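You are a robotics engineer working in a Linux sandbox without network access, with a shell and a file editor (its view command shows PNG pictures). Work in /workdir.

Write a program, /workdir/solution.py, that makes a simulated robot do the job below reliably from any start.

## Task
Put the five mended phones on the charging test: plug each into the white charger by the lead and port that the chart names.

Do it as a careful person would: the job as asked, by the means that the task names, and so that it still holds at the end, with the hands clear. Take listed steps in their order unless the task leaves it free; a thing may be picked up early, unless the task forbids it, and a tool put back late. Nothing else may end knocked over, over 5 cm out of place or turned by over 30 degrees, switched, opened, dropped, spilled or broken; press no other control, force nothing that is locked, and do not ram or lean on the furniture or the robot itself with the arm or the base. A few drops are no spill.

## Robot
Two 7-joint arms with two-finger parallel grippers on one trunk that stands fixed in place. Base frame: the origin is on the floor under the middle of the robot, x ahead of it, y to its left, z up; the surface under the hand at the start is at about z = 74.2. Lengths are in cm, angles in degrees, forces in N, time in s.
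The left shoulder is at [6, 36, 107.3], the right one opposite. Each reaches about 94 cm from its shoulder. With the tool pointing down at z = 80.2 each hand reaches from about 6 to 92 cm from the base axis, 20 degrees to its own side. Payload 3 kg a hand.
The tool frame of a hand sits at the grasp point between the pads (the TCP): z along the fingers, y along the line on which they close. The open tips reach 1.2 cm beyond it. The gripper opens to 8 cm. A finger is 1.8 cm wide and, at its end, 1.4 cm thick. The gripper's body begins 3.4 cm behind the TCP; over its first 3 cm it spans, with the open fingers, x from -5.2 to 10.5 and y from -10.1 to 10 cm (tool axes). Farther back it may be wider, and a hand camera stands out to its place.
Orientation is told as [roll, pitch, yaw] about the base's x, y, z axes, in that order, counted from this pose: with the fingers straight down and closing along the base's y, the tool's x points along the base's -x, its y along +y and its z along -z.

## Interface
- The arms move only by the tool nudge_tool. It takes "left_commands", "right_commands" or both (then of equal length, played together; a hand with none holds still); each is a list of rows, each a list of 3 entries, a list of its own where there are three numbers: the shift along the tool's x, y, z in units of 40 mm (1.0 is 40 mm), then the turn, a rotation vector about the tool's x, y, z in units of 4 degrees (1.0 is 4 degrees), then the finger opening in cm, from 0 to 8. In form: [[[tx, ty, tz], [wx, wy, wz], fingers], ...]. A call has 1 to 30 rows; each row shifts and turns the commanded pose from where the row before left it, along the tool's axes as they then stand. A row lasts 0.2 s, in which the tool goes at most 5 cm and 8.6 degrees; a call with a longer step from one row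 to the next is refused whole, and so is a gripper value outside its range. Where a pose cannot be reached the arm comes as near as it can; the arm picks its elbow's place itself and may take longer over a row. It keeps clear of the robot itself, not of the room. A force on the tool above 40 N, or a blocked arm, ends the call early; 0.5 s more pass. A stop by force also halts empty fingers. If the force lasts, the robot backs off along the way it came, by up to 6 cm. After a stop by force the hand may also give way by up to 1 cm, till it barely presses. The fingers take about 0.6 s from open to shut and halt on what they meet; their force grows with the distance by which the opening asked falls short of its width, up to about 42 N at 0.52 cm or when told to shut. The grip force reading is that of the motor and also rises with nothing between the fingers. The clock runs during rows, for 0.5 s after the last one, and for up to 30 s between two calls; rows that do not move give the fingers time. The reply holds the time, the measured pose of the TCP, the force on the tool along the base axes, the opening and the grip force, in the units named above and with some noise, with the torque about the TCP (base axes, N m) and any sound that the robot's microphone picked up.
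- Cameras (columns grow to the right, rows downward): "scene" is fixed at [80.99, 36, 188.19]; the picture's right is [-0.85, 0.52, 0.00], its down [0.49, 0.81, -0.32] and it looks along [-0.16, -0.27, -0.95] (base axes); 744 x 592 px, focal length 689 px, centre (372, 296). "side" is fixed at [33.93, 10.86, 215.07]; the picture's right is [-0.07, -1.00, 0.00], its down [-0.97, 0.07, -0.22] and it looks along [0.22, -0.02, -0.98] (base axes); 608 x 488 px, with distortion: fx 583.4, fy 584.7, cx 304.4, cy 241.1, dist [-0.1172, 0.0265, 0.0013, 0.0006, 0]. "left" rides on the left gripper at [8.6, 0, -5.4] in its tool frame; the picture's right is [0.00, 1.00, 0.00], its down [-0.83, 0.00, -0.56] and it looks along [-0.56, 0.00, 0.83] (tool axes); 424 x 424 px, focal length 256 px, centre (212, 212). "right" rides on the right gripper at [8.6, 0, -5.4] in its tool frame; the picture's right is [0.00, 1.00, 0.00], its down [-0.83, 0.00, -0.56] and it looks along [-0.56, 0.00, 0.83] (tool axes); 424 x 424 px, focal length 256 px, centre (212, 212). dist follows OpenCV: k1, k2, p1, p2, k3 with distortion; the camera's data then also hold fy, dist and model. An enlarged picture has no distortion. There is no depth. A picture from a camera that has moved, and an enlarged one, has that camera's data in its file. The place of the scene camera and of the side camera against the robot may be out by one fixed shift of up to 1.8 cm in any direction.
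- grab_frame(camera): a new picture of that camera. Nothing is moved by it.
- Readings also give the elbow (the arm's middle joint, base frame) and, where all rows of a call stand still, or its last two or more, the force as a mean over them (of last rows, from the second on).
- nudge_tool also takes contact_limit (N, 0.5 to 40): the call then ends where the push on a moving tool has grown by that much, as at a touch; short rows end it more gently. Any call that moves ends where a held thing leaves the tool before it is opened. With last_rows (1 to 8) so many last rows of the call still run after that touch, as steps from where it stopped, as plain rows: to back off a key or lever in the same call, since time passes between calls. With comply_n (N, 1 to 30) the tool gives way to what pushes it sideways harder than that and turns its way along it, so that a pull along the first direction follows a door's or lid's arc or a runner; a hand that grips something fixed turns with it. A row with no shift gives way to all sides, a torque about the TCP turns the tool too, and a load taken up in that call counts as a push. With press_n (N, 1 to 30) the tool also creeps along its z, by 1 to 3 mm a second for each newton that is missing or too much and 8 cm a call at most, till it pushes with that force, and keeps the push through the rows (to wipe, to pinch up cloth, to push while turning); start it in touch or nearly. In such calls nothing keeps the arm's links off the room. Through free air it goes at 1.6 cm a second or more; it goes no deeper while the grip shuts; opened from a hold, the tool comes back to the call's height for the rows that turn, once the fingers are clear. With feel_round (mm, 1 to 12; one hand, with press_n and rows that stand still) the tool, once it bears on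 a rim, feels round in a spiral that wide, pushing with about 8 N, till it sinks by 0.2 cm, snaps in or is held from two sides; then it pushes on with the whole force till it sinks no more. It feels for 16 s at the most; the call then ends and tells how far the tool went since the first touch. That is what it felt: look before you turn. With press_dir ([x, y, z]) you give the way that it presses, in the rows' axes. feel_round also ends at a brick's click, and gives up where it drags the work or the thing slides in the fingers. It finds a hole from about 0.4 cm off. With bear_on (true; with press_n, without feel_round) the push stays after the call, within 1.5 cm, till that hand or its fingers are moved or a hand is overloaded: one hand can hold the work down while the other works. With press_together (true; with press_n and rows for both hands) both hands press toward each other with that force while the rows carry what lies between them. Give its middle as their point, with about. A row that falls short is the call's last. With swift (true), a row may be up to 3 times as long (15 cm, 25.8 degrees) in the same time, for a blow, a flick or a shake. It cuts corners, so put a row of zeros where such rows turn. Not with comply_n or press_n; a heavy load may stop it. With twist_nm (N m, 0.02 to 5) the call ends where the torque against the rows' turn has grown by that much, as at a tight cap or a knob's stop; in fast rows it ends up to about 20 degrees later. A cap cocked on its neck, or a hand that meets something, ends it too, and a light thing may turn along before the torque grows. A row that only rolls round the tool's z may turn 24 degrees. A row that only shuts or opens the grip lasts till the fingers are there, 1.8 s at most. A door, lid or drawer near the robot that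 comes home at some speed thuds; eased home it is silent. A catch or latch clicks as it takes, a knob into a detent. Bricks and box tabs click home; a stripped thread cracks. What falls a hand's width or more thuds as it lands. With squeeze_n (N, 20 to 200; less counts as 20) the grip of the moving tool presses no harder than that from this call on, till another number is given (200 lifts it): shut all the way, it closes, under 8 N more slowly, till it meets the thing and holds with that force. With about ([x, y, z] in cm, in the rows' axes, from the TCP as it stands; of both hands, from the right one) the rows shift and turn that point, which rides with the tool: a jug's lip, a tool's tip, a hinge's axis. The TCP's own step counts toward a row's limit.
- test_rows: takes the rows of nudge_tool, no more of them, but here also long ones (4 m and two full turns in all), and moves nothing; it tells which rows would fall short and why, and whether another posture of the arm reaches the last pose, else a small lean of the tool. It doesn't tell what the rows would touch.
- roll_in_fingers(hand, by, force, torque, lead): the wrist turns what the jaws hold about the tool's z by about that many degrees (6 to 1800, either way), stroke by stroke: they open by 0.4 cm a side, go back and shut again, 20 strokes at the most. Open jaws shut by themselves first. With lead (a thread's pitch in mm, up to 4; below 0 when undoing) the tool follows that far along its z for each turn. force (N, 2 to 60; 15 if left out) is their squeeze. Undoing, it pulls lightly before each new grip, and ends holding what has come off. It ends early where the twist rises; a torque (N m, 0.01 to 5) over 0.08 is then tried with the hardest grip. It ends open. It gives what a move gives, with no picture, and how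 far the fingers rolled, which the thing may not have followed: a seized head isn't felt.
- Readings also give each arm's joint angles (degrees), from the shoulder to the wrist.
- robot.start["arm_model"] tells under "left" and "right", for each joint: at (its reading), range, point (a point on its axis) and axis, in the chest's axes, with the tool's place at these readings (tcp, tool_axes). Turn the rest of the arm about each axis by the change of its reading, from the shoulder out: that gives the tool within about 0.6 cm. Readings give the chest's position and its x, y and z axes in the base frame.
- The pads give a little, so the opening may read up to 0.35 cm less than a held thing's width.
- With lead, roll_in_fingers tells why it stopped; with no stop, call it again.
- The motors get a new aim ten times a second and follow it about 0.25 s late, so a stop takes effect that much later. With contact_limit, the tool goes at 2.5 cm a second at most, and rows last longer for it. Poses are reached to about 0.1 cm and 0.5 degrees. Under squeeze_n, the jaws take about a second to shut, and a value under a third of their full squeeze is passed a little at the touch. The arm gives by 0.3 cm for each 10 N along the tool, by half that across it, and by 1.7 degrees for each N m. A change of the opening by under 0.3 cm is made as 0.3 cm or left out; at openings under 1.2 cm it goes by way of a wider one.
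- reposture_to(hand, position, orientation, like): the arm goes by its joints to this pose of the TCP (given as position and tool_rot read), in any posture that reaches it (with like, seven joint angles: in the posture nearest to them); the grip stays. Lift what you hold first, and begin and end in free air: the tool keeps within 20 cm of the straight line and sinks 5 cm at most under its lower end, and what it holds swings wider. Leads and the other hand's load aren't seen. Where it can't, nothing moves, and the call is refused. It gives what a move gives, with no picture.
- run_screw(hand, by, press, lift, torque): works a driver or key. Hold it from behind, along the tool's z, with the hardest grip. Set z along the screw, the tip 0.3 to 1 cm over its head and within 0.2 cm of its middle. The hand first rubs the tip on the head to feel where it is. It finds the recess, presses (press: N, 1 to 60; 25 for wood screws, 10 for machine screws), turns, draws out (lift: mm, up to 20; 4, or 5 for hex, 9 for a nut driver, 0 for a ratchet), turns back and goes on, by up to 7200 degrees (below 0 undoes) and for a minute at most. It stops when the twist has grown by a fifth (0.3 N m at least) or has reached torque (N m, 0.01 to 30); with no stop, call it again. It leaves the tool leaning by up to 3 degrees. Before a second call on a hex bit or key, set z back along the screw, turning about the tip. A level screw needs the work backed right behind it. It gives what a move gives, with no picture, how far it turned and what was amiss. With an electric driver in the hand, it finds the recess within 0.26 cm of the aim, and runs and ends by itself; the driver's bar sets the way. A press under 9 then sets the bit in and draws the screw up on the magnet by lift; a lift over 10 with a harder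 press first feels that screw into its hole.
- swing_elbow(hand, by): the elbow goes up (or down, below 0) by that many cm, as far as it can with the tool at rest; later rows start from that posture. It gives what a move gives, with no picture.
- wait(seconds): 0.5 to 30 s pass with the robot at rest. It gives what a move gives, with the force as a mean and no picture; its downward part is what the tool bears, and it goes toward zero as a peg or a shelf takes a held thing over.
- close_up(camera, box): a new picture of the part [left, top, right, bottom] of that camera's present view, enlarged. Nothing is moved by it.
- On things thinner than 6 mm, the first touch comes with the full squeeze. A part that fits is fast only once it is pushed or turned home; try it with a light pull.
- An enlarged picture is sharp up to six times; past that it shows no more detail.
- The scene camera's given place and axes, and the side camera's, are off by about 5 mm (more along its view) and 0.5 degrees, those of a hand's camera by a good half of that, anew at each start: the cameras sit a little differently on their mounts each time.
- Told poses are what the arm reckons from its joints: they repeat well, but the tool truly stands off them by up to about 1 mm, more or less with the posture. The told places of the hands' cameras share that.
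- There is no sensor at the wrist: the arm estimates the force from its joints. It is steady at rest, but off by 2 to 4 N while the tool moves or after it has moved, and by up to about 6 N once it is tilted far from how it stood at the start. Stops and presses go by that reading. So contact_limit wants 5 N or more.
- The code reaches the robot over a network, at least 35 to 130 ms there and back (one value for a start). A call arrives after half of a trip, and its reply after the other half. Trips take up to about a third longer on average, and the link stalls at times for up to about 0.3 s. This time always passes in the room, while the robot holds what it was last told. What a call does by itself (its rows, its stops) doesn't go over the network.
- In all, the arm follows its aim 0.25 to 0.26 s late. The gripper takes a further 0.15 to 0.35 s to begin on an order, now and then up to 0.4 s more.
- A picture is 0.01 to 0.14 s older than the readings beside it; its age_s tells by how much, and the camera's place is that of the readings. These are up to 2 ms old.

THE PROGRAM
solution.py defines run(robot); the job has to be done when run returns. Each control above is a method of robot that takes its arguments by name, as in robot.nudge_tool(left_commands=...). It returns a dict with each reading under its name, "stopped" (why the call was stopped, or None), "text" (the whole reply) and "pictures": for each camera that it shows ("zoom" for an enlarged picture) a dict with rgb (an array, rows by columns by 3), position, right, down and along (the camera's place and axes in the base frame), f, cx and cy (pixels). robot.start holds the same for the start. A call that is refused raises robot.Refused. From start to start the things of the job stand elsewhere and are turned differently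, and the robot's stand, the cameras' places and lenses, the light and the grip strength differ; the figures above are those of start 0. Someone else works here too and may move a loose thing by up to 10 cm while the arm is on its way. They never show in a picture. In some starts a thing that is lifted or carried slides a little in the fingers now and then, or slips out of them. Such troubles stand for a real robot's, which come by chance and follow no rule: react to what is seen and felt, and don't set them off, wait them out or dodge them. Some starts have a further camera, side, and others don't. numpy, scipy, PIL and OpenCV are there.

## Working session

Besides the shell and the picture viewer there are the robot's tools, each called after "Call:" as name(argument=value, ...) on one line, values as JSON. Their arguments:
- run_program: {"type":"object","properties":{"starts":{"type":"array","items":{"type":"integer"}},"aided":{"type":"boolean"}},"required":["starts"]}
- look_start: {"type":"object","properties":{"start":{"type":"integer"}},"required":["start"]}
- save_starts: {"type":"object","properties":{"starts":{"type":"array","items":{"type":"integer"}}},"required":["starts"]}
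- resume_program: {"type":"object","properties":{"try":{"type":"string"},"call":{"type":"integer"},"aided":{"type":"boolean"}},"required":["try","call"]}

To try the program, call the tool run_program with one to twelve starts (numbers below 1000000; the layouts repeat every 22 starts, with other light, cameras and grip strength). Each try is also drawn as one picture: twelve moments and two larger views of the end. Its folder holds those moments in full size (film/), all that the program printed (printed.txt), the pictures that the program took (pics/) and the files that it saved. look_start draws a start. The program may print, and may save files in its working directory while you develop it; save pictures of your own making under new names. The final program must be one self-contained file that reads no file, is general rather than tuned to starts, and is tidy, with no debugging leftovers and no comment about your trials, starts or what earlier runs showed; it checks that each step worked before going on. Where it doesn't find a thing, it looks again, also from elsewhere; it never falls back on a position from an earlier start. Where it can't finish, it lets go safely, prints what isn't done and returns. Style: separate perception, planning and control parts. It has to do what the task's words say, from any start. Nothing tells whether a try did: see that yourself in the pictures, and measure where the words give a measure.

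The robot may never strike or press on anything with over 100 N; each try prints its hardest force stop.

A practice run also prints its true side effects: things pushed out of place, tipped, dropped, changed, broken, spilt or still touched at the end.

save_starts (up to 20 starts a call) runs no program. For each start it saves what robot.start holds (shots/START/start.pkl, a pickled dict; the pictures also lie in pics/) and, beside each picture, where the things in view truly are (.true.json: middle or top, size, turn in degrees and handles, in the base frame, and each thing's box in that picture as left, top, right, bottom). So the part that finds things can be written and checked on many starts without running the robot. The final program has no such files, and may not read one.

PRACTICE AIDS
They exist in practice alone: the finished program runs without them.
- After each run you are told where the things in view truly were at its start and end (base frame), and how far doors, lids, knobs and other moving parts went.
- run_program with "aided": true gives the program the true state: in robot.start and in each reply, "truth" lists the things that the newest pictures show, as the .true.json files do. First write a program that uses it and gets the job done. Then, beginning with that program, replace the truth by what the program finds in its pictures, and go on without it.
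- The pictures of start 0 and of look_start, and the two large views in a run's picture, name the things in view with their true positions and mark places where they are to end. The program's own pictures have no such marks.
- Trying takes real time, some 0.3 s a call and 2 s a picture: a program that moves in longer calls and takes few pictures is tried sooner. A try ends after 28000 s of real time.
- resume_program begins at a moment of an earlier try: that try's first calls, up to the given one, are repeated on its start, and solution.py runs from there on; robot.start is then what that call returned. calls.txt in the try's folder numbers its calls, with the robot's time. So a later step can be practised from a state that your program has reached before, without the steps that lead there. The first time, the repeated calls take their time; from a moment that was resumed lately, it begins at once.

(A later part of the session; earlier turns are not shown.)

```bash
cd /workdir && wc -l src/*.py && cat src/a_head.py src/b_view.py src/c_station.py
```

```text
  128 src/a_head.py
  134 src/b_view.py
  205 src/c_station.py
  274 src/d_leads.py
   97 src/e_close.py
  399 src/f_plan.py
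  521 src/g_control.py
 1758 total
"""Plug the five mended phones into the test charger as the chart says.

The program reads the chart, puts the large plug of every lead into its port of the
charger and then the other plug into its phone, and checks all ten at the end.  A plug
that the hand cannot get at is first laid somewhere better.

Lengths are in cm, angles in degrees, and places are in the base frame.
"""
import re
from dataclasses import dataclass, field, replace
from functools import cached_property
from itertools import combinations, product

import cv2
import numpy as np
from scipy import optimize
from scipy.spatial import cKDTree
from scipy.spatial.transform import Rotation

HANDS = ("left", "right")
LEADS = 5

# Sizes of the equipment.
MAT_Z = 74.2
MAT_THICKNESS = 0.2
CORD_THICKNESS = 0.35
CORD_LENGTH = 30.0
CORD_STEP = 0.5
STRAIN_RELIEF = 1.0
PHONE_TOP = MAT_Z + 6.3
PHONE_PORT_Z = MAT_Z + 5.85
CHARGER_TOP = MAT_Z + 4.1
CHARGER_PORT_Z = MAT_Z + 2.12
PHONE_THICKNESS = 0.9

# Outlines, measured from the phones' front ends: far side, near side, half the length.
RACK = (-16.0, 0.2, 19.6)
CHARGER = (1.4, 5.7, 9.3)
LEFT_WALL = 55.0


@dataclass(frozen=True)
class PlugKind:
    """The moulded body of a plug, the metal that stands out of it, the push it takes (N), and its ports."""
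    name: str
    length: float
    width: float
    height: float
    metal: float
    push: float
    ports: tuple


LARGE = PlugKind("large", 2.4, 1.6, 0.8, 0.9, 24.0, ((1.32, 0.56),))
SMALL = PlugKind("small", 2.1, 1.2, 0.7, 0.65, 21.0, ((0.82, 0.29), (0.95, 0.355)))
KINDS = (LARGE, SMALL)


def other_end(kind):
    return SMALL if kind is LARGE else LARGE


class Trouble(Exception):
    """A step did not work out."""


def heading_vector(heading):
    """The level unit vector, or vectors, with that heading."""
    angle = np.radians(heading)
    return np.stack([np.cos(angle), np.sin(angle)], axis=-1)


def heading_of(vector):
    return float(np.degrees(np.arctan2(vector[1], vector[0])))


def wrap(angle):
    return (angle + 180.0) % 360.0 - 180.0


def ramp(value, low, high):
    """Rises from 0 at low to 1 at high."""
    return np.clip((value - low) / (high - low), 0, 1)


def lift(xy, z):
    """Points of the plane, put at a height."""
    xy = np.asarray(xy, float)[..., :2]
    return np.concatenate([xy, np.broadcast_to(z, xy.shape[:-1])[..., None]], axis=-1)


def placed(local, xy, heading):
    """Level (ahead, left) offsets, set down at places with headings: places by offsets by 2."""
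    ahead, left = (heading_vector(heading + turn)[..., None, :] for turn in (0, 90))
    return np.asarray(xy)[..., None, :2] + local[:, :1] * ahead + local[:, 1:2] * left


def tool_axes(pitch, yaw, roll=0.0):
    """The tool's x, y and z, as columns; the roll is about the level line that the yaw points along."""
    turn = Rotation.from_euler("yxz", [pitch, roll, yaw], degrees=True)
    return turn.as_matrix() @ np.diag([-1.0, 1.0, -1.0])


def grid(*ranges):
    """All combinations of the given values, one to a row."""
    return np.stack(np.meshgrid(*ranges, indexing="ij"), axis=-1).reshape(-1, len(ranges))


def span(half, step):
    count = int(round(half / step))
    return np.arange(-count, count + 1) * step


def distances(points, others):
    """How far each point is from the nearest of the others; endless if there are none."""
    return cKDTree(others).query(points)[0]


def climb(score, start, stages):
    """Search ever finer grids round the best point; a stage lists (half, step) per axis."""
    best, value = np.asarray(start, float), -np.inf
    for stage in stages:
        trials = best + grid(*(span(half, step) for half, step in stage))
        values = score(trials)
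        best, value = trials[np.argmax(values)], float(np.max(values))
    return best, value


# ======================================================================== perception

def sample(image, pixels):
    """The image's values at (column, row) pairs."""
    flat = np.asarray(pixels, np.float32).reshape(-1, 2)
    padded = np.pad(flat, ((0, -len(flat) % 512), (0, 0))).reshape(-1, 512, 2)
    values = cv2.remap(image, padded, None, cv2.INTER_LINEAR, borderMode=cv2.BORDER_REPLICATE)
    values = values.reshape((-1,) + image.shape[2:])[:len(flat)]
    return values.reshape(np.shape(pixels)[:-1] + image.shape[2:])


def blur(image, sigma):
    return cv2.GaussianBlur(image, (0, 0), sigma)


def disc(diameter):
    size = int(round(diameter)) | 1
    return cv2.getStructuringElement(cv2.MORPH_ELLIPSE, (size, size))


def stroke(length, heading):
    half = int(length / 2)
    mask = np.zeros((2 * half + 1,) * 2, np.uint8)
    mask[tuple(half + np.round(np.outer(heading_vector(heading), span(half, 1))).astype(int))] = 1
    return mask


def blobs(mask, least):
    """The (column, row) pairs of each connected part with at least that many pixels."""
    count, labels, stats, _ = cv2.connectedComponentsWithStats(mask.astype(np.uint8))
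    found = []
    for label in range(1, count):
        left, top, width, height, area = stats[label]
        if area >= least:
            rows, columns = np.nonzero(labels[top:top + height, left:left + width] == label)
            found.append(np.column_stack([columns + left, rows + top]))
    return found


def chroma(rgb):
    """Colour as a complex number: its angle is the hue and its size the saturation."""
    red, green, blue = np.moveaxis(np.asarray(rgb), -1, 0)
    return (red - (green + blue) / 2 + 0.866j * (green - blue)) / (np.max(rgb, axis=-1) + 0.06)


def log_grey(rgb):
    return np.log(np.mean(rgb, axis=-1) + 0.04).astype(np.float32)


def white_of(rgb):
    """The colour cast of a picture, from its bright and nearly grey parts."""
    pixels = rgb[::3, ::3].reshape(-1, 3)
    pixels = pixels[(np.abs(chroma(pixels)) < 0.3) & (pixels.max(axis=1) < 0.98)]
    pixels = pixels[pixels.sum(axis=1) >= np.percentile(pixels.sum(axis=1), 80)]
    return np.median(pixels / pixels.mean(axis=1, keepdims=True), axis=0)


@dataclass
class View:
    """A picture with its camera; the rows of axes are right, down and along."""
    rgb: np.ndarray
    position: np.ndarray
    axes: np.ndarray
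    focal: float
    centre: np.ndarray

    @classmethod
    def of(cls, picture):
        return cls(np.asarray(picture["rgb"], np.float32) / 255,
                   np.array(picture["position"], float),
                   np.array([picture[key] for key in ("right", "down", "along")], float),
                   float(picture["f"]), np.array([picture["cx"], picture["cy"]]) - 0.5)

    @classmethod
    def joined(cls, whole, tiles):
        """One sharp view from enlarged parts, each brought to the exposure of the whole."""
        zoom = tiles[0].focal / whole.focal
        size = np.round(np.array(whole.rgb.shape[1::-1]) * zoom).astype(int)
        rgb = cv2.resize(whole.rgb, tuple(size), interpolation=cv2.INTER_CUBIC)
        centre = (whole.centre + 0.5) * zoom - 0.5
        for tile in tiles:
            left, top = np.maximum(np.round(centre - tile.centre).astype(int), 0)
            part = rgb[top:top + tile.rgb.shape[0], left:left + tile.rgb.shape[1]]
            fine = tile.rgb[:part.shape[0], :part.shape[1]]
            ratio = (part[::4, ::4] + 0.01) / (fine[::4, ::4] + 0.01)
            part[:] = fine * np.median(ratio.reshape(-1, 3), axis=0)
        return cls(np.clip(rgb, 0, None), whole.position, whole.axes, tiles[0].focal, centre)

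    @cached_property
    def smooth(self):
        return blur(self.rgb, 0.9)

    @cached_property
    def colour(self):
        return chroma(self.smooth).astype(np.complex64)

    def pixels(self, points):
        local = (np.asarray(points, float) - self.position) @ self.axes.T
        return self.centre + self.focal * local[..., :2] / np.maximum(local[..., 2:], 0.1)

    def rays(self, pixels):
        return lift((np.asarray(pixels, float) - self.centre) / self.focal, 1.0) @ self.axes

    def shows(self, points):
        pixels = self.pixels(points)
        return np.all((pixels >= 0) & (pixels < self.rgb.shape[1::-1]), axis=-1)

    def at_height(self, points, z):
        """Where the lines of sight through those points meet another height."""
        rays = np.asarray(points, float) - self.position
        return self.position + rays * (z - self.position[2]) / rays[..., 2:]


class Plan:
    """A view redrawn from straight above for one height: rows run along x, columns along y."""

    def __init__(self, view, z, low, high, scale):
        self.view, self.z, self.low, self.scale = view, z, np.asarray(low, float), scale
        xs, ys = (np.arange(a, b, 1 / scale) for a, b in zip(low, high))
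        self.xy = grid(xs, ys).reshape(len(xs), len(ys), 2)
        points = lift(self.xy, z)
        self.seen = view.shows(points)
        self.rgb = sample(view.rgb, view.pixels(points))

    def pixels(self, xy):
        return ((np.asarray(xy)[..., :2] - self.low) * self.scale)[..., ::-1]

    def places(self, pixels):
        return np.asarray(pixels)[..., ::-1] / self.scale + self.low

    def read(self, image, xy):
        return sample(image, self.pixels(xy))


CAMERA_PLACE = np.array([8.6, 0.0, -5.4])
CAMERA_AXES = np.array([[0, 1, 0], [-0.8273, 0, -0.5618], [-0.5618, 0, 0.8273]])


def in_tool_frame(view, camera_place):
    """The view of a hand's camera, with places counted in that hand's tool frame."""
    return View(view.rgb, camera_place, CAMERA_AXES, view.focal, view.centre)


def find_camera_place(view, opening):
    """Where a hand's camera truly sits on the tool, from the outline of the black pads."""
    near, far, thickness, top, tip = 0.88, -0.84, 0.934, -0.538, 0.977
    edges = []
    for side in (-1, 1):
        for z in np.linspace(top + 0.2, tip - 0.25, 10):
            edges.append(((near, side * (opening / 2 + thickness), z), (0, side, 0)))
        for y in opening / 2 + np.linspace(0.3, 0.7, 5):
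            edges.append(((near, side * y, tip), (0, 0, 1)))
            edges.append(((far, side * y, top), (0, 0, -1)))
    points, outward = np.array(edges).transpose(1, 0, 2)
    view = in_tool_frame(view, CAMERA_PLACE)
    grey = blur(log_grey(view.rgb), 1.0)

    def contrast(shifts, gap):
        moved = points - (shifts @ CAMERA_AXES)[:, None]
        outside = sample(grey, view.pixels(moved + gap * outward))
        return np.tanh(1.5 * (outside - sample(grey, view.pixels(moved - gap * outward)))).mean(axis=1)

    rough, score = climb(lambda s: contrast(s, 0.06), np.zeros(3), [[(0.8, 0.05), (0.8, 0.05), (1.4, 0.1)]])
    shift, _ = climb(lambda s: contrast(s, 0.02), rough, [[(0.08, 0.01), (0.08, 0.01), (0.2, 0.02)]])
    if score < 0.55:
        raise Trouble("the finger pads do not show clearly")
    return CAMERA_PLACE + shift @ CAMERA_AXES


@dataclass
class Phone:
    """The middle of a phone's front end, and the phone's colour."""
    front: np.ndarray
    colour: np.ndarray


@dataclass
class Station:
    """The rack of phones with the charger before it; its heading points into the ports."""
    origin: np.ndarray
    heading: float
    phones: list

    def local(self, xy):
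        """Base places as (out, aside): how far before the phones, and how far to the left."""
        offset = np.asarray(xy, float)[..., :2] - self.origin
        return np.stack([-offset @ heading_vector(self.heading),
                         offset @ heading_vector(self.heading + 90)], axis=-1)

    def place(self, out, aside):
        return (self.origin - np.multiply.outer(out, heading_vector(self.heading))
                + np.multiply.outer(aside, heading_vector(self.heading + 90)))


def evenly_in_line(points, tolerance):
    """Whether points, taken in their order, stand in a straight and evenly spaced row."""
    index = np.arange(len(points))
    step, first = np.polyfit(index, points, 1)
    return np.abs(first + index[:, None] * step - points).max() < tolerance


def find_phone_front(view, colour, near, heading):
    """The middle of a phone's front end, from where its colour begins; None if it does not."""
    along = span(3.5, 0.02)
    strip = placed(grid(along, np.array([-2.2, -1.9, -1.6, -1.3, 1.3, 1.6, 1.9, 2.2])), near, heading)
    seen = chroma(sample(view.smooth, view.pixels(lift(strip, PHONE_TOP - PHONE_THICKNESS + 0.1))))
    alike = (np.abs(seen - chroma(colour)) < 0.55 * abs(chroma(colour))).reshape(len(along), -1)
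    rise = np.cumsum(0.5 - alike.mean(axis=1))
    edge = np.argmax(rise)
    if rise[edge] < 8 or rise[edge] - rise[-1] < 8:
        return None
    return near + along[edge] * heading_vector(heading)


def find_station(view):
    """Find the row of phones by their coloured backs."""
    plan = Plan(view, PHONE_TOP, view.position[:2] + (-5, -45), view.position[:2] + (65, 45), 8)
    rgb = blur(plan.rgb, 0.8)
    colour = chroma(rgb)
    change = sum(np.abs(slope) for slope in np.gradient(colour))
    backs = plan.seen & (np.abs(colour) > 0.22) & (rgb.max(axis=-1) > 0.2 * np.percentile(rgb, 95))
    cores = cv2.morphologyEx((backs & (change < 0.07)).astype(np.uint8), cv2.MORPH_OPEN, disc(15))
    cores = cv2.morphologyEx(cores, cv2.MORPH_CLOSE, np.ones((37, 1), np.uint8))
    phones = []
    for blob in blobs(cores, 15 * plan.scale ** 2):
        xy = plan.places(blob)
        length, width = np.percentile(xy, 99, axis=0) - np.percentile(xy, 1, axis=0)
        if not (4.5 < width < 7.8 and length < 16):
            continue
        painted = blob[backs[blob[:, 1], blob[:, 0]]]
        tint = np.median(rgb[painted[:, 1], painted[:, 0]], axis=0)
        middle = np.median(xy[:, 1])
        front = find_phone_front(view, tint, np.array([xy[:, 0].min(), middle]), 0.0)
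        if front is not None:
            phones.append(Phone(front, tint))
    for first in phones:
        row = [phone for phone in phones if abs(phone.front[0] - first.front[0]) < 5
               and -0.1 < first.front[1] - phone.front[1] < 34]
        row.sort(key=lambda phone: -phone.front[1])
        fronts = np.array([phone.front for phone in row])
        if len(row) == LEADS and evenly_in_line(fronts[:, 1:], 1.0):
            slopes = [(a[0] - b[0]) / (a[1] - b[1]) for a, b in combinations(fronts, 2)]
            slope, middle = np.median(slopes), fronts[:, 1].mean()
            origin = [np.median(fronts[:, 0] - slope * (fronts[:, 1] - middle)), middle]
            return Station(np.array(origin), -np.degrees(np.arctan(slope)), row)
    raise Trouble("the five phones are not in view")


def ink_of(grey, size):
    """How much darker each pixel is than the paper to its left and right, from 0 to 1."""
    paper = cv2.morphologyEx(grey, cv2.MORPH_CLOSE, np.ones((1, size), np.uint8))
    return 1 - grey / np.maximum(paper, 1e-3), paper


def glyph(blob):
    """An upright printed sign, brought to one size so that signs can be compared."""
    blob = blob - blob.min(axis=0)
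    patch = np.zeros(blob.max(axis=0)[::-1] + 1, np.float32)
    patch[blob[:, 1], blob[:, 0]] = 1
    patch = blur(cv2.resize(patch, (24, 32), interpolation=cv2.INTER_AREA), 1.5)
    return (patch - patch.mean()).ravel() / np.linalg.norm(patch - patch.mean())


def find_charger_numbers(view, station):
    """The numbers on the charger's top: the glyph of each and the place of the port under it."""
    scale, number_to_face = 25, 1.45
    outs, asides = np.arange(0, 10, 1 / scale), np.arange(14, -14, -1 / scale)
    xy = station.place(outs[:, None], asides[None, :])
    grey = blur(sample(view.rgb, view.pixels(lift(xy, CHARGER_TOP))).mean(axis=-1), 1.0)
    ink, paper = ink_of(grey, 2 * scale + 1)
    signs = [blob for blob in blobs((ink > 0.42) & (paper > 0.7 * np.percentile(paper, 92)), 150)
             if 1.2 < np.ptp(blob[:, 1]) / scale < 2.8 and 0.5 < np.ptp(blob[:, 0]) / scale < 2.2]
    signs = sorted(sorted(signs, key=len)[-LEADS:], key=lambda blob: blob[0, 0])
    middles = np.array([(blob.min(axis=0) + blob.max(axis=0)) / 2 / scale for blob in signs])
    if len(signs) < LEADS or not evenly_in_line(middles, 0.4):
        raise Trouble("the numbers on the charger cannot be read")
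    step, first = np.polyfit(np.arange(LEADS), middles, 1)
    middles = first + np.arange(LEADS)[:, None] * step
    ports = station.place(middles[:, 1] + number_to_face, asides[0] - middles[:, 0])
    return [glyph(blob) for blob in signs], lift(ports, CHARGER_PORT_Z)


def find_chart_marks(rgb):
    """The coloured marks printed on white: upright ones for phones, lying ones for leads."""
    saturation, grey = np.abs(chroma(rgb)), rgb.mean(axis=-1)
    white = (saturation < 0.16) & (grey > 0.6 * np.percentile(grey, 97))
    coloured = cv2.morphologyEx((saturation > 0.24).astype(np.uint8), cv2.MORPH_OPEN, disc(5))
    upright, lying = [], []
    for blob in blobs(coloured, 80):
        low, high = blob.min(axis=0), blob.max(axis=0)
        width, height = high - low
        rim = cv2.convexHull(blob)[:, 0] - blob.mean(axis=0)
        rim = blob.mean(axis=0) + rim * (1 + 5 / np.linalg.norm(rim, axis=1, keepdims=True))
        if len(blob) < 3000 and sample(white.astype(np.float32), rim).mean() > 0.6:
            if height > 0.9 * width:
                upright.append(blob)
            elif width > 1.8 * height:
                lying.append(blob)
    return upright, lying


def read_chart(view):
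    """The rows of the chart, each as (phone's colour, lead's colour, glyph of the port)."""
    rgb = blur(np.ascontiguousarray(view.rgb[::-1, ::-1]), 0.8)
    upright, lying = find_chart_marks(rgb)
    swatches = np.array(sorted((blob.mean(axis=0) for blob in upright), key=lambda p: p[1]))
    if len(swatches) != LEADS or not evenly_in_line(swatches, 12):
        raise Trouble("the rows of the chart are not in view")
    pitch = np.linalg.norm(swatches[-1] - swatches[0]) / (LEADS - 1)
    found, printed = list(swatches), [(0, row) for row in range(LEADS)]
    for blob in lying:
        across = np.linalg.svd(blob - blob.mean(axis=0), full_matrices=False)[2][1]
        misses = np.abs((blob.mean(axis=0) - swatches) @ across)
        if misses.min() < 0.4 * pitch:
            found.append(blob.mean(axis=0))
            printed.append((1, np.argmin(misses)))
    if len(set(printed)) < 2 * LEADS - 1:
        raise Trouble("the leads on the chart cannot be made out")
    to_picture = cv2.findHomography(np.float32(printed), np.float32(found))[0]

    def cell(columns, rows):
        points = grid(rows, columns)[None, :, ::-1].copy()
        pixels = cv2.perspectiveTransform(points, to_picture)
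        return sample(rgb, pixels).reshape(len(rows), len(columns), 3)

    rows = []
    for row in range(LEADS):
        phone, lead = (np.median(cell(x + span(0.02, 0.01), row + span(0.06, 0.03)), axis=(0, 1))
                       for x in (0, 1))
        ink, _ = ink_of(cell(np.arange(1.55, 2.2, 0.004), row + span(0.7, 0.018)).mean(axis=-1), 55)
        marks = cv2.morphologyEx((ink > 0.45).astype(np.uint8), cv2.MORPH_OPEN, np.ones((4, 2)))
        signs = [blob for blob in blobs(marks, 150) if 0.45 < np.ptp(blob[:, 1]) * 0.018 < 1.0
                 and abs(blob[:, 1].mean() / len(ink) - 0.5) < 0.2 and np.ptp(blob[:, 0]) < 50]
        if not signs:
            raise Trouble("a port's number on the chart cannot be read")
        rows.append((phone, lead, glyph(max(signs, key=lambda blob: blob[:, 0].mean()))))
    return rows
```

```bash
cd /workdir && cat src/d_leads.py src/e_close.py
```

```text
class Tinted:
    """A view in which one lead stands out.

    level is higher on the lead than beside it; solid tells whether a pixel could be the lead.
    """

    def __init__(self, view, colour):
        self.view = view
        wanted = chroma(colour)
        self.white = abs(wanted) < 0.2
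        if self.white:
            least = view.smooth.min(axis=-1)
            self.level = 6 * np.log(least + 0.04)
            self.solid = (ramp(least / np.percentile(least[::4, ::4], 93), 0.5, 0.72)
                          * ramp(np.abs(view.colour), 0.22, 0.14))
        else:
            turned = view.colour / np.complex64(wanted)
            share = np.maximum(turned.real - 0.8 * np.abs(turned.imag), 0)
            self.level, self.solid = 3.5 * share, ramp(share, 0.3, 0.55)

    def read(self, image, points):
        return sample(image, self.view.pixels(points))

    def step(self, inside, outside):
        """How clearly, from -1 to 1, the lead is at the first points and not at the second."""
        rise = np.tanh(self.read(self.level, inside) - self.read(self.level, outside))
        return np.minimum(rise, self.read(self.solid, inside))

    def ridge(self, xy, heading, z):
        """How clearly a cord runs through those places with those headings."""
        aside = heading_vector(heading + 90)
        left, right = (np.maximum(*(self.step(lift(xy + 0.06 * way, z), lift(xy + gap * way, z))
                                    for gap in (0.26, 0.4))) for way in (aside, -aside))
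        return np.minimum(2 * np.minimum(left, right), (left + right) / 2)


@dataclass
class Plug:
    """A plug as it lies: the middle of its body, where it points, and how well it was seen."""
    kind: PlugKind
    xy: np.ndarray
    heading: float
    score: float

    def ahead(self, distance):
        return self.xy + distance * heading_vector(self.heading)

    @property
    def tail(self):
        return self.ahead(-self.kind.length / 2 - STRAIN_RELIEF)


def plug_outline(kind, gap):
    """Pairs of points just inside and outside of a plug's body, as (ahead, left)."""
    long, wide = kind.length / 2, kind.width / 2
    pairs = [((long - gap, 0), (long + kind.metal + 0.25, 0))] * 2
    for side in (-1, 1):
        pairs += [((a, side * (wide - gap)), (a, side * (wide + gap)))
                  for a in np.linspace(0.25 - long, long - 0.25, 6)]
        pairs += [((gap - long, side * c), (-gap - long, side * c))
                  for c in wide - np.array([0.22, 0.18, 0.14])]
        pairs += [((long - gap, side * (wide - 0.16)), (long + gap, side * (wide - 0.08)))]
    return np.array(pairs).transpose(1, 0, 2)


def plug_match(tinted, kind, poses, foot, gap):
    """How well a level plug with its underside at foot fits at each pose (x, y, heading)."""
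    xy, heading, top = poses[:, :2], poses[:, 2], foot + kind.height
    inside, outside = (placed(points, xy, heading) for points in plug_outline(kind, gap))
    flank = np.sum((outside - inside) * (tinted.view.position[:2] - inside), axis=-1) > 0
    edge = np.maximum(*(tinted.step(lift(inside, rim), lift(outside, rim)).mean(axis=1)
                        for rim in (top - 0.05, np.where(flank, foot + 0.15, top - 0.05))))
    face = grid(span(0.35, 0.175) * kind.length, span(0.25, 0.25) * kind.width)
    filled = tinted.read(tinted.solid, lift(placed(face, xy, heading), top)).mean(axis=1)
    behind = placed(np.array([[-kind.length / 2 - a, 0] for a in (0.7, 1.0, 1.3)]), xy, heading)
    cord = tinted.ridge(behind, heading[:, None], foot + kind.height / 2).mean(axis=1)
    return 0.85 * edge + 0.15 * cord - (1 - filled)


def fit_plug(tinted, kind, xy, foot, reach=0.4, heading=0.0, turn=180.0):
    """The plug of that kind that fits best near a place and a heading."""
    def match(gap):
        return lambda poses: plug_match(tinted, kind, poses, foot, gap)

    pixel = np.linalg.norm(lift(xy, foot) - tinted.view.position) / tinted.view.focal
    rough, _ = climb(match(0.2), [*xy, heading], [[(reach, 0.27), (reach, 0.27), (turn, 12)]])
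    pose, score = climb(match(np.clip(2 * pixel, 0.07, 0.1)), rough,
                        [[(0.24, 0.06), (0.24, 0.06), (8, 4)], [(0.06, 0.02), (0.06, 0.02), (3, 1)]])
    return Plug(kind, pose[:2], wrap(pose[2]), score)


def trace_cord(tinted, start, heading, length=CORD_LENGTH):
    """Follow a cord from one end; gives rows of (x, y, heading, clearness), CORD_STEP apart."""
    z = MAT_Z + CORD_THICKNESS / 2
    turns = np.array([0, -4, 4, -9, 9, -16, 16, -26, 26])
    first = placed(grid(np.zeros(1), span(0.5, 0.1)), start, np.float64(heading))
    paths = np.column_stack([first, np.full(len(first), heading), np.ones(len(first))])[:, None]
    scores = -2 * np.abs(span(0.5, 0.1))
    best, best_score = paths[len(paths) // 2], 0.0
    while len(paths) and paths.shape[1] * CORD_STEP < length:
        headings = paths[:, -1, 2, None] + turns
        places = paths[:, -1, None, :2] + CORD_STEP * heading_vector(headings)
        clear = tinted.ridge(places, headings, z) * tinted.view.shows(lift(places, z))
        totals = (scores[:, None] + np.maximum(clear, 0) - 0.25 - (turns / 32) ** 2).ravel()
        steps = np.dstack([places, headings, clear]).reshape(-1, 4)
        order = np.argsort(-totals)
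        _, distinct = np.unique(np.round(steps[order, :3] / (0.12, 0.12, 8)), axis=0, return_index=True)
        order = order[np.sort(distinct)[:150]]
        paths = np.concatenate([paths[order // len(turns)], steps[order, None]], axis=1)
        alive = paths[:, -6:, 3].max(axis=1) > 0.3
        paths, scores = paths[alive], totals[order][alive]
        if len(paths) and scores[0] > best_score:
            best, best_score = paths[0], scores[0]
    return best


def fit_cord(tinted, xy, heading):
    """The place and heading of the cord that passes near a place, and how clear it is."""
    def clearness(shifts):
        headings = heading + shifts[:, 1]
        middles = xy + shifts[:, :1] * heading_vector(heading + 90)
        line = placed(grid(span(0.9, 0.3), np.zeros(1)), middles, headings)
        return tinted.ridge(line, headings[:, None], MAT_Z + CORD_THICKNESS / 2).mean(axis=1)

    (aside, turn), score = climb(clearness, np.zeros(2), [[(0.9, 0.05), (24, 3)]])
    return xy + aside * heading_vector(heading + 90), heading + turn, score


def plug_candidates(plan, tinted, free):
    """Places of a plan where something as thick and as short as a plug has the lead's colour."""
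    level, solid = (tinted.read(image, lift(plan.xy, plan.z)) for image in (tinted.level, tinted.solid))
    thick = cv2.morphologyEx(level, cv2.MORPH_OPEN, disc(0.7 * plan.scale))
    long = np.max([cv2.morphologyEx(thick, cv2.MORPH_OPEN, stroke(5 * plan.scale, heading))
                   for heading in np.arange(0, 180, 22.5)], axis=0)
    bump = blur(np.tanh(thick - long) * solid * free, 0.4 * plan.scale)
    peaks = np.argwhere((bump > 0.12) & (bump == cv2.dilate(bump, disc(1.2 * plan.scale))))
    peaks = peaks[np.argsort(-bump[peaks[:, 0], peaks[:, 1]])[:10]]
    return plan.places(peaks[:, ::-1])


def find_plugs(plan, tinted, free, kinds):
    """The loose plugs of one lead, at most one of each of those kinds."""
    options = {kind: [(0.75, None)] for kind in kinds}
    for xy, kind in product(plug_candidates(plan, tinted, free), kinds):
        plug = fit_plug(tinted, kind, xy, MAT_Z, reach=0.8)
        if plug.score > 0.5:
            for way in (plug, fit_plug(tinted, kind, plug.xy, MAT_Z, 0.8, plug.heading + 180, 12)):
                if way.score > max(0.5, plug.score - 0.2):
                    cord = trace_cord(tinted, way.tail, way.heading + 180, 6.0)
                    options[kind].append((way.score + 0.04 * np.sum(cord[1:11, 3] > 0.25), way))

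    def merit(choice):
        places = [plug.xy for _, plug in choice if plug]
        apart = all(np.linalg.norm(a - b) > 1.3 for a, b in combinations(places, 2))
        return apart * sum(worth for worth, _ in choice)

    return {plug.kind: plug for _, plug in max(product(*options.values()), key=merit) if plug}


@dataclass(eq=False)
class Lead:
    """A row of the chart; plugged holds the port that each end has been put into."""
    colour: np.ndarray
    phone: int
    socket: np.ndarray
    plugged: dict = field(default_factory=dict)

    def port(self, kind, station):
        if kind in self.plugged:
            return self.plugged[kind]
        return self.socket if kind is LARGE else lift(station.phones[self.phone].front, PHONE_PORT_Z)

    def side(self, station):
        """1 if the phone is to the left of the charger's port, and -1 if it is to the right."""
        return 1 if station.local(self.port(SMALL, station))[1] > station.local(self.socket)[1] + 1 else -1

    def anchor(self, kind, station):
        """Where the cord leaves an end that is plugged in."""
        return self.plugged[kind] - lift((kind.length + STRAIN_RELIEF) * heading_vector(station.heading), 0)


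def match_chart(rows, station, glyphs, sockets):
    """Give each row of the chart its phone, by colour, and its port, by the printed number."""
    unlike = np.array([[abs(chroma(row[0]) - chroma(phone.colour)) for phone in station.phones] for row in rows])
    alike = np.array([[row[2] @ sign for sign in glyphs] for row in rows])
    order, phones = optimize.linear_sum_assignment(unlike)
    _, ports = optimize.linear_sum_assignment(-alike)
    if unlike[order, phones].max() > 0.17 or np.sort(alike[order, ports])[1] < 0.8:
        raise Trouble("the chart does not match the phones and the charger")
    return [Lead(row[1], phone, sockets[port]) for row, phone, port in zip(rows, phones, ports)]


def fixed_boxes(station, leads):
    """The rack, the charger and the plugs in their ports, as (far, near, right, left, top)."""
    boxes = [(*RACK[:2], -RACK[2], RACK[2], PHONE_TOP),
             (*CHARGER[:2], -CHARGER[2], CHARGER[2], CHARGER_TOP)]
    for lead in leads:
        for kind, port in lead.plugged.items():
            out, aside = station.local(port)
            boxes.append((out, out + kind.length + STRAIN_RELIEF, aside - 0.8, aside + 0.8, port[2] + 0.4))
    return boxes


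def open_ground(plan, station, leads):
    """Where a plan shows the table itself, and not what is fixed on it or the shut fingers."""
    view, points = plan.view, lift(plan.xy, plan.z)
    free = plan.seen.copy()
    for far, near, right, left, top in fixed_boxes(station, leads):
        for z in np.linspace(plan.z, top, 5) if top == CHARGER_TOP else [top]:
            out, aside = np.moveaxis(station.local(view.at_height(points, z)), -1, 0)
            free &= np.maximum.reduce([far - out, out - near, right - aside, aside - left]) > 0.45
    rays = (points - view.position) @ view.axes.T @ CAMERA_AXES
    _, y, z = np.moveaxis(CAMERA_PLACE + rays * (0.9 - CAMERA_PLACE[0]) / np.minimum(rays[..., :1], -1e-3), -1, 0)
    return free & ((z > 1.3) | (np.abs(y) > 2.1 - 0.4 * z))


class Scene:
    """How the leads lie.

    plugs, cords and hidden are kept by (lead, kind) for the loose ends. A cord has rows of
    (x, y, heading toward the plug, clearness, length to the plug), and hidden has such rows
    for where it does not show. clutter has the points of each lead.
    """

    def __init__(self, view, station, leads):
        corners = station.place(np.array([50, 50, -10, -10]), np.array([-42, 48, -42, 48]))
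        plan = Plan(view, MAT_Z + 0.5, corners.min(axis=0), corners.max(axis=0), 10)
        free = open_ground(plan, station, leads)
        self.plugs, self.cords, self.hidden, self.clutter = {}, {}, {}, {}
        for lead in leads:
            self.add(lead, Tinted(view, lead.colour), plan, free, station)

    def add(self, lead, tinted, plan, free, station):
        z = MAT_Z + CORD_THICKNESS / 2
        loose = [kind for kind in KINDS if kind not in lead.plugged]
        plugs = find_plugs(plan, tinted, free, loose) if loose else {}
        traces = {kind: trace_cord(tinted, plug.tail, plug.heading + 180) for kind, plug in plugs.items()}
        for kind in lead.plugged:
            start = tinted.view.at_height(lead.anchor(kind, station), z)
            traces[kind] = trace_cord(tinted, start[:2], station.heading + 180)
        for kind in loose:
            if kind in plugs:
                self.plugs[lead, kind] = plugs[kind]
                rows = traces[kind]
                cord = np.column_stack([rows + (0, 0, 180, 0), CORD_STEP * np.arange(len(rows))])
            else:
                rows = traces.get(other_end(kind), np.empty((0, 4)))
                cord = np.column_stack([rows, CORD_LENGTH - CORD_STEP * np.arange(len(rows))])
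            fine = np.linspace(cord[:-1], cord[1:], 5, endpoint=False).reshape(-1, 5)
            self.cords[lead, kind] = cord
            self.hidden[lead, kind] = fine[tinted.read(tinted.solid, lift(fine, z)) < 0.3] if len(fine) else fine
        points = [np.empty((0, 2))]
        for rows in traces.values():
            points += list(placed(grid(span(0.17, 0.17), span(0.15, 0.15)), rows[:, :2], rows[:, 2]))
        for kind, plug in plugs.items():
            body = grid(np.arange(-kind.length / 2, kind.length / 2 + kind.metal, 0.2), span(kind.width / 2, 0.2))
            points.append(placed(body, plug.xy, plug.heading))
        if not tinted.white:
            xy = plan.xy[::2, ::2]
            mask = (tinted.read(tinted.solid, lift(xy, plan.z)) > 0.9) & free[::2, ::2]
            points += [xy[blob[:, 1], blob[:, 0]] for blob in blobs(mask, 12)]
        self.clutter[lead] = np.vstack(points)

    def others(self, lead):
        """The points of all leads but this one."""
        return np.vstack([points for owner, points in self.clutter.items() if owner is not lead])

    def burden(self, lead, kind):
        """About how many other cords lie on this one; those near its plug count most."""
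        hidden = self.hidden[lead, kind]
        covered = hidden[distances(hidden[:, :2], self.others(lead)) < 0.4]
        return min(ramp(covered[:, 4], 28, 14).sum() / 4, 3)


def port_outline(size, gap):
    """Pairs of points just inside and outside of a port's opening, as (left, up)."""
    wide, high = np.array(size) / 2
    pairs = []
    for side in (-1, 1):
        pairs += [((c, side * (high - gap)), (c, side * (high + gap)))
                  for c in np.linspace(-0.85, 0.85, 8) * wide]
        pairs += [((side * (wide - gap), h), (side * (wide + gap), h))
                  for h in np.linspace(-0.6, 0.6, 5) * high]
    return np.array(pairs).transpose(1, 0, 2)


def fit_port(views, kind, near, heading):
    """The middle of a port, and the fit in the poorest view; its distance needs two views."""
    depth = len(views) > 1
    walls = [log_grey(view.smooth) + 1.5 * np.abs(view.colour) for view in views]
    axes = Rotation.from_euler("z", heading, degrees=True).as_matrix().T
    sight = (near - views[0].position) @ axes.T
    ways = np.array([sight / sight[0] @ axes, axes[1], axes[2]])

    def match(size, gap):
        inside, outside = port_outline(size, gap) @ axes[1:]

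        def score(shifts):
            middles = (near + shifts @ ways)[:, None]
            return np.array([np.tanh(3 * (sample(wall, view.pixels(middles + outside))
                                          - sample(wall, view.pixels(middles + inside)))).mean(axis=1)
                             for view, wall in zip(views, walls)])
        return score

    fits = []
    for size in kind.ports:
        rough, fine = match(size, 0.09), match(size, 0.035)
        shift, _ = climb(lambda s: rough(s).sum(axis=0), np.zeros(3),
                         [[(2.0 * depth, 0.25), (0.8, 0.08), (0.72, 0.08)]])
        shift, _ = climb(lambda s: fine(s).sum(axis=0), shift,
                         [[(0.4 * depth, 0.05), (0.1, 0.02), (0.1, 0.02)], [(0, 1), (0.02, 0.01), (0.02, 0.01)]])
        fits.append((near + shift @ ways, fine(shift[None]).min()))
    return max(fits, key=lambda fit: fit[1])


def fit_held_plug(views, kind, usual, level):
    """The middle of the plug between the fingers, the pitch and roll that would level it, and the fit.

    The views are in the tool's frame, with different things behind the plug, so that only its
    own edges show in all of them. usual is its expected middle; level has its expected axes as rows.
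    """
    long, wide, high = kind.length / 2, kind.width / 2, kind.height / 2
    beside_cord = np.outer([-1, 1], np.linspace(0.34, wide - 0.18, 4)).ravel()
    flanks = np.repeat([-wide, wide], 4)
    edges = np.array([np.column_stack(np.broadcast_arrays(*edge)) for edge in (
        (long - 0.05, np.linspace(0.25 - wide, wide - 0.25, 8), high),
        (-long, beside_cord, high - 0.03), (-long, beside_cord, -high),
        (-long, flanks, np.tile(np.linspace(0.18 - high, high - 0.18, 4), 2)))])
    across = np.zeros(edges.shape)
    across[:3, :, 2], across[3, :, 1] = 0.028, 0.028
    sight = (usual - views[0].position) @ level.T * (1, 0, 1)
    sight /= np.linalg.norm(sight)
    ways = np.array([sight, (-sight[2], 0, sight[0]), (0, 1, 0)])
    images = [np.log(blur(view.rgb, 1.5) + 0.08) for view in views]

    def sharpness(poses):
        turns = Rotation.from_euler("yx", poses[:, 3:], degrees=True).as_matrix()[:, None]
        sides = [usual + ((poses[:, :3] @ ways)[:, None, None] + (edges + gap) @ turns) @ level
                 for gap in (across, -across)]
        steps = [np.abs(np.subtract(*(sample(image, view.pixels(side)) for side in sides))).sum(axis=-1)
                 for view, image in zip(views, images)]
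        return np.tanh(5 * np.min(steps, axis=0)).mean(axis=2)

    def merit(poses):
        unusual = np.sum((poses / (0.3, 0.5, 0.3, 9, 12)) ** 2, axis=1)
        return sharpness(poses) @ (0.3, 0.25, 0.3, 0.15) - 0.07 * np.sqrt(1 + 4 * unusual)

    stages = [[(0.75, 0.25), (0.81, 0.03), (0, 1), (27, 1.5), (0, 1)],
              [(0.2, 0.05), (0.03, 0.01), (0.12, 0.03), (1.5, 0.5), (4, 2)]]
    fits = []
    for roll in sorted(span(28, 7), key=abs):
        fits.append(climb(merit, [0, 0, 0, 0, roll], stages))
        if fits[0][1] > 0.8:
            break
    pose, _ = max(fits, key=lambda fit: fit[1])
    return usual + pose[:2] @ ways[:2] @ level, pose[3:], sharpness(pose[None])[0, :3].mean()


def find_gap(view, station, lead, kind):
    """The plug at a port and how far it stands out of it; None if no plug shows there."""
    port, ahead = lead.plugged[kind], heading_vector(station.heading)
    face = port[:2]
    if kind is SMALL:
        face = find_phone_front(view, station.phones[lead.phone].colour, face, station.heading)
    if face is None:
        return None
    plug = fit_plug(Tinted(view, lead.colour), kind, face - (kind.length / 2 + 0.2) * ahead,
                    port[2] - kind.height / 2, 0.55, station.heading, 0)
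    return (plug, (face - plug.xy) @ ahead - kind.length / 2) if plug.score > 0.35 else None
```

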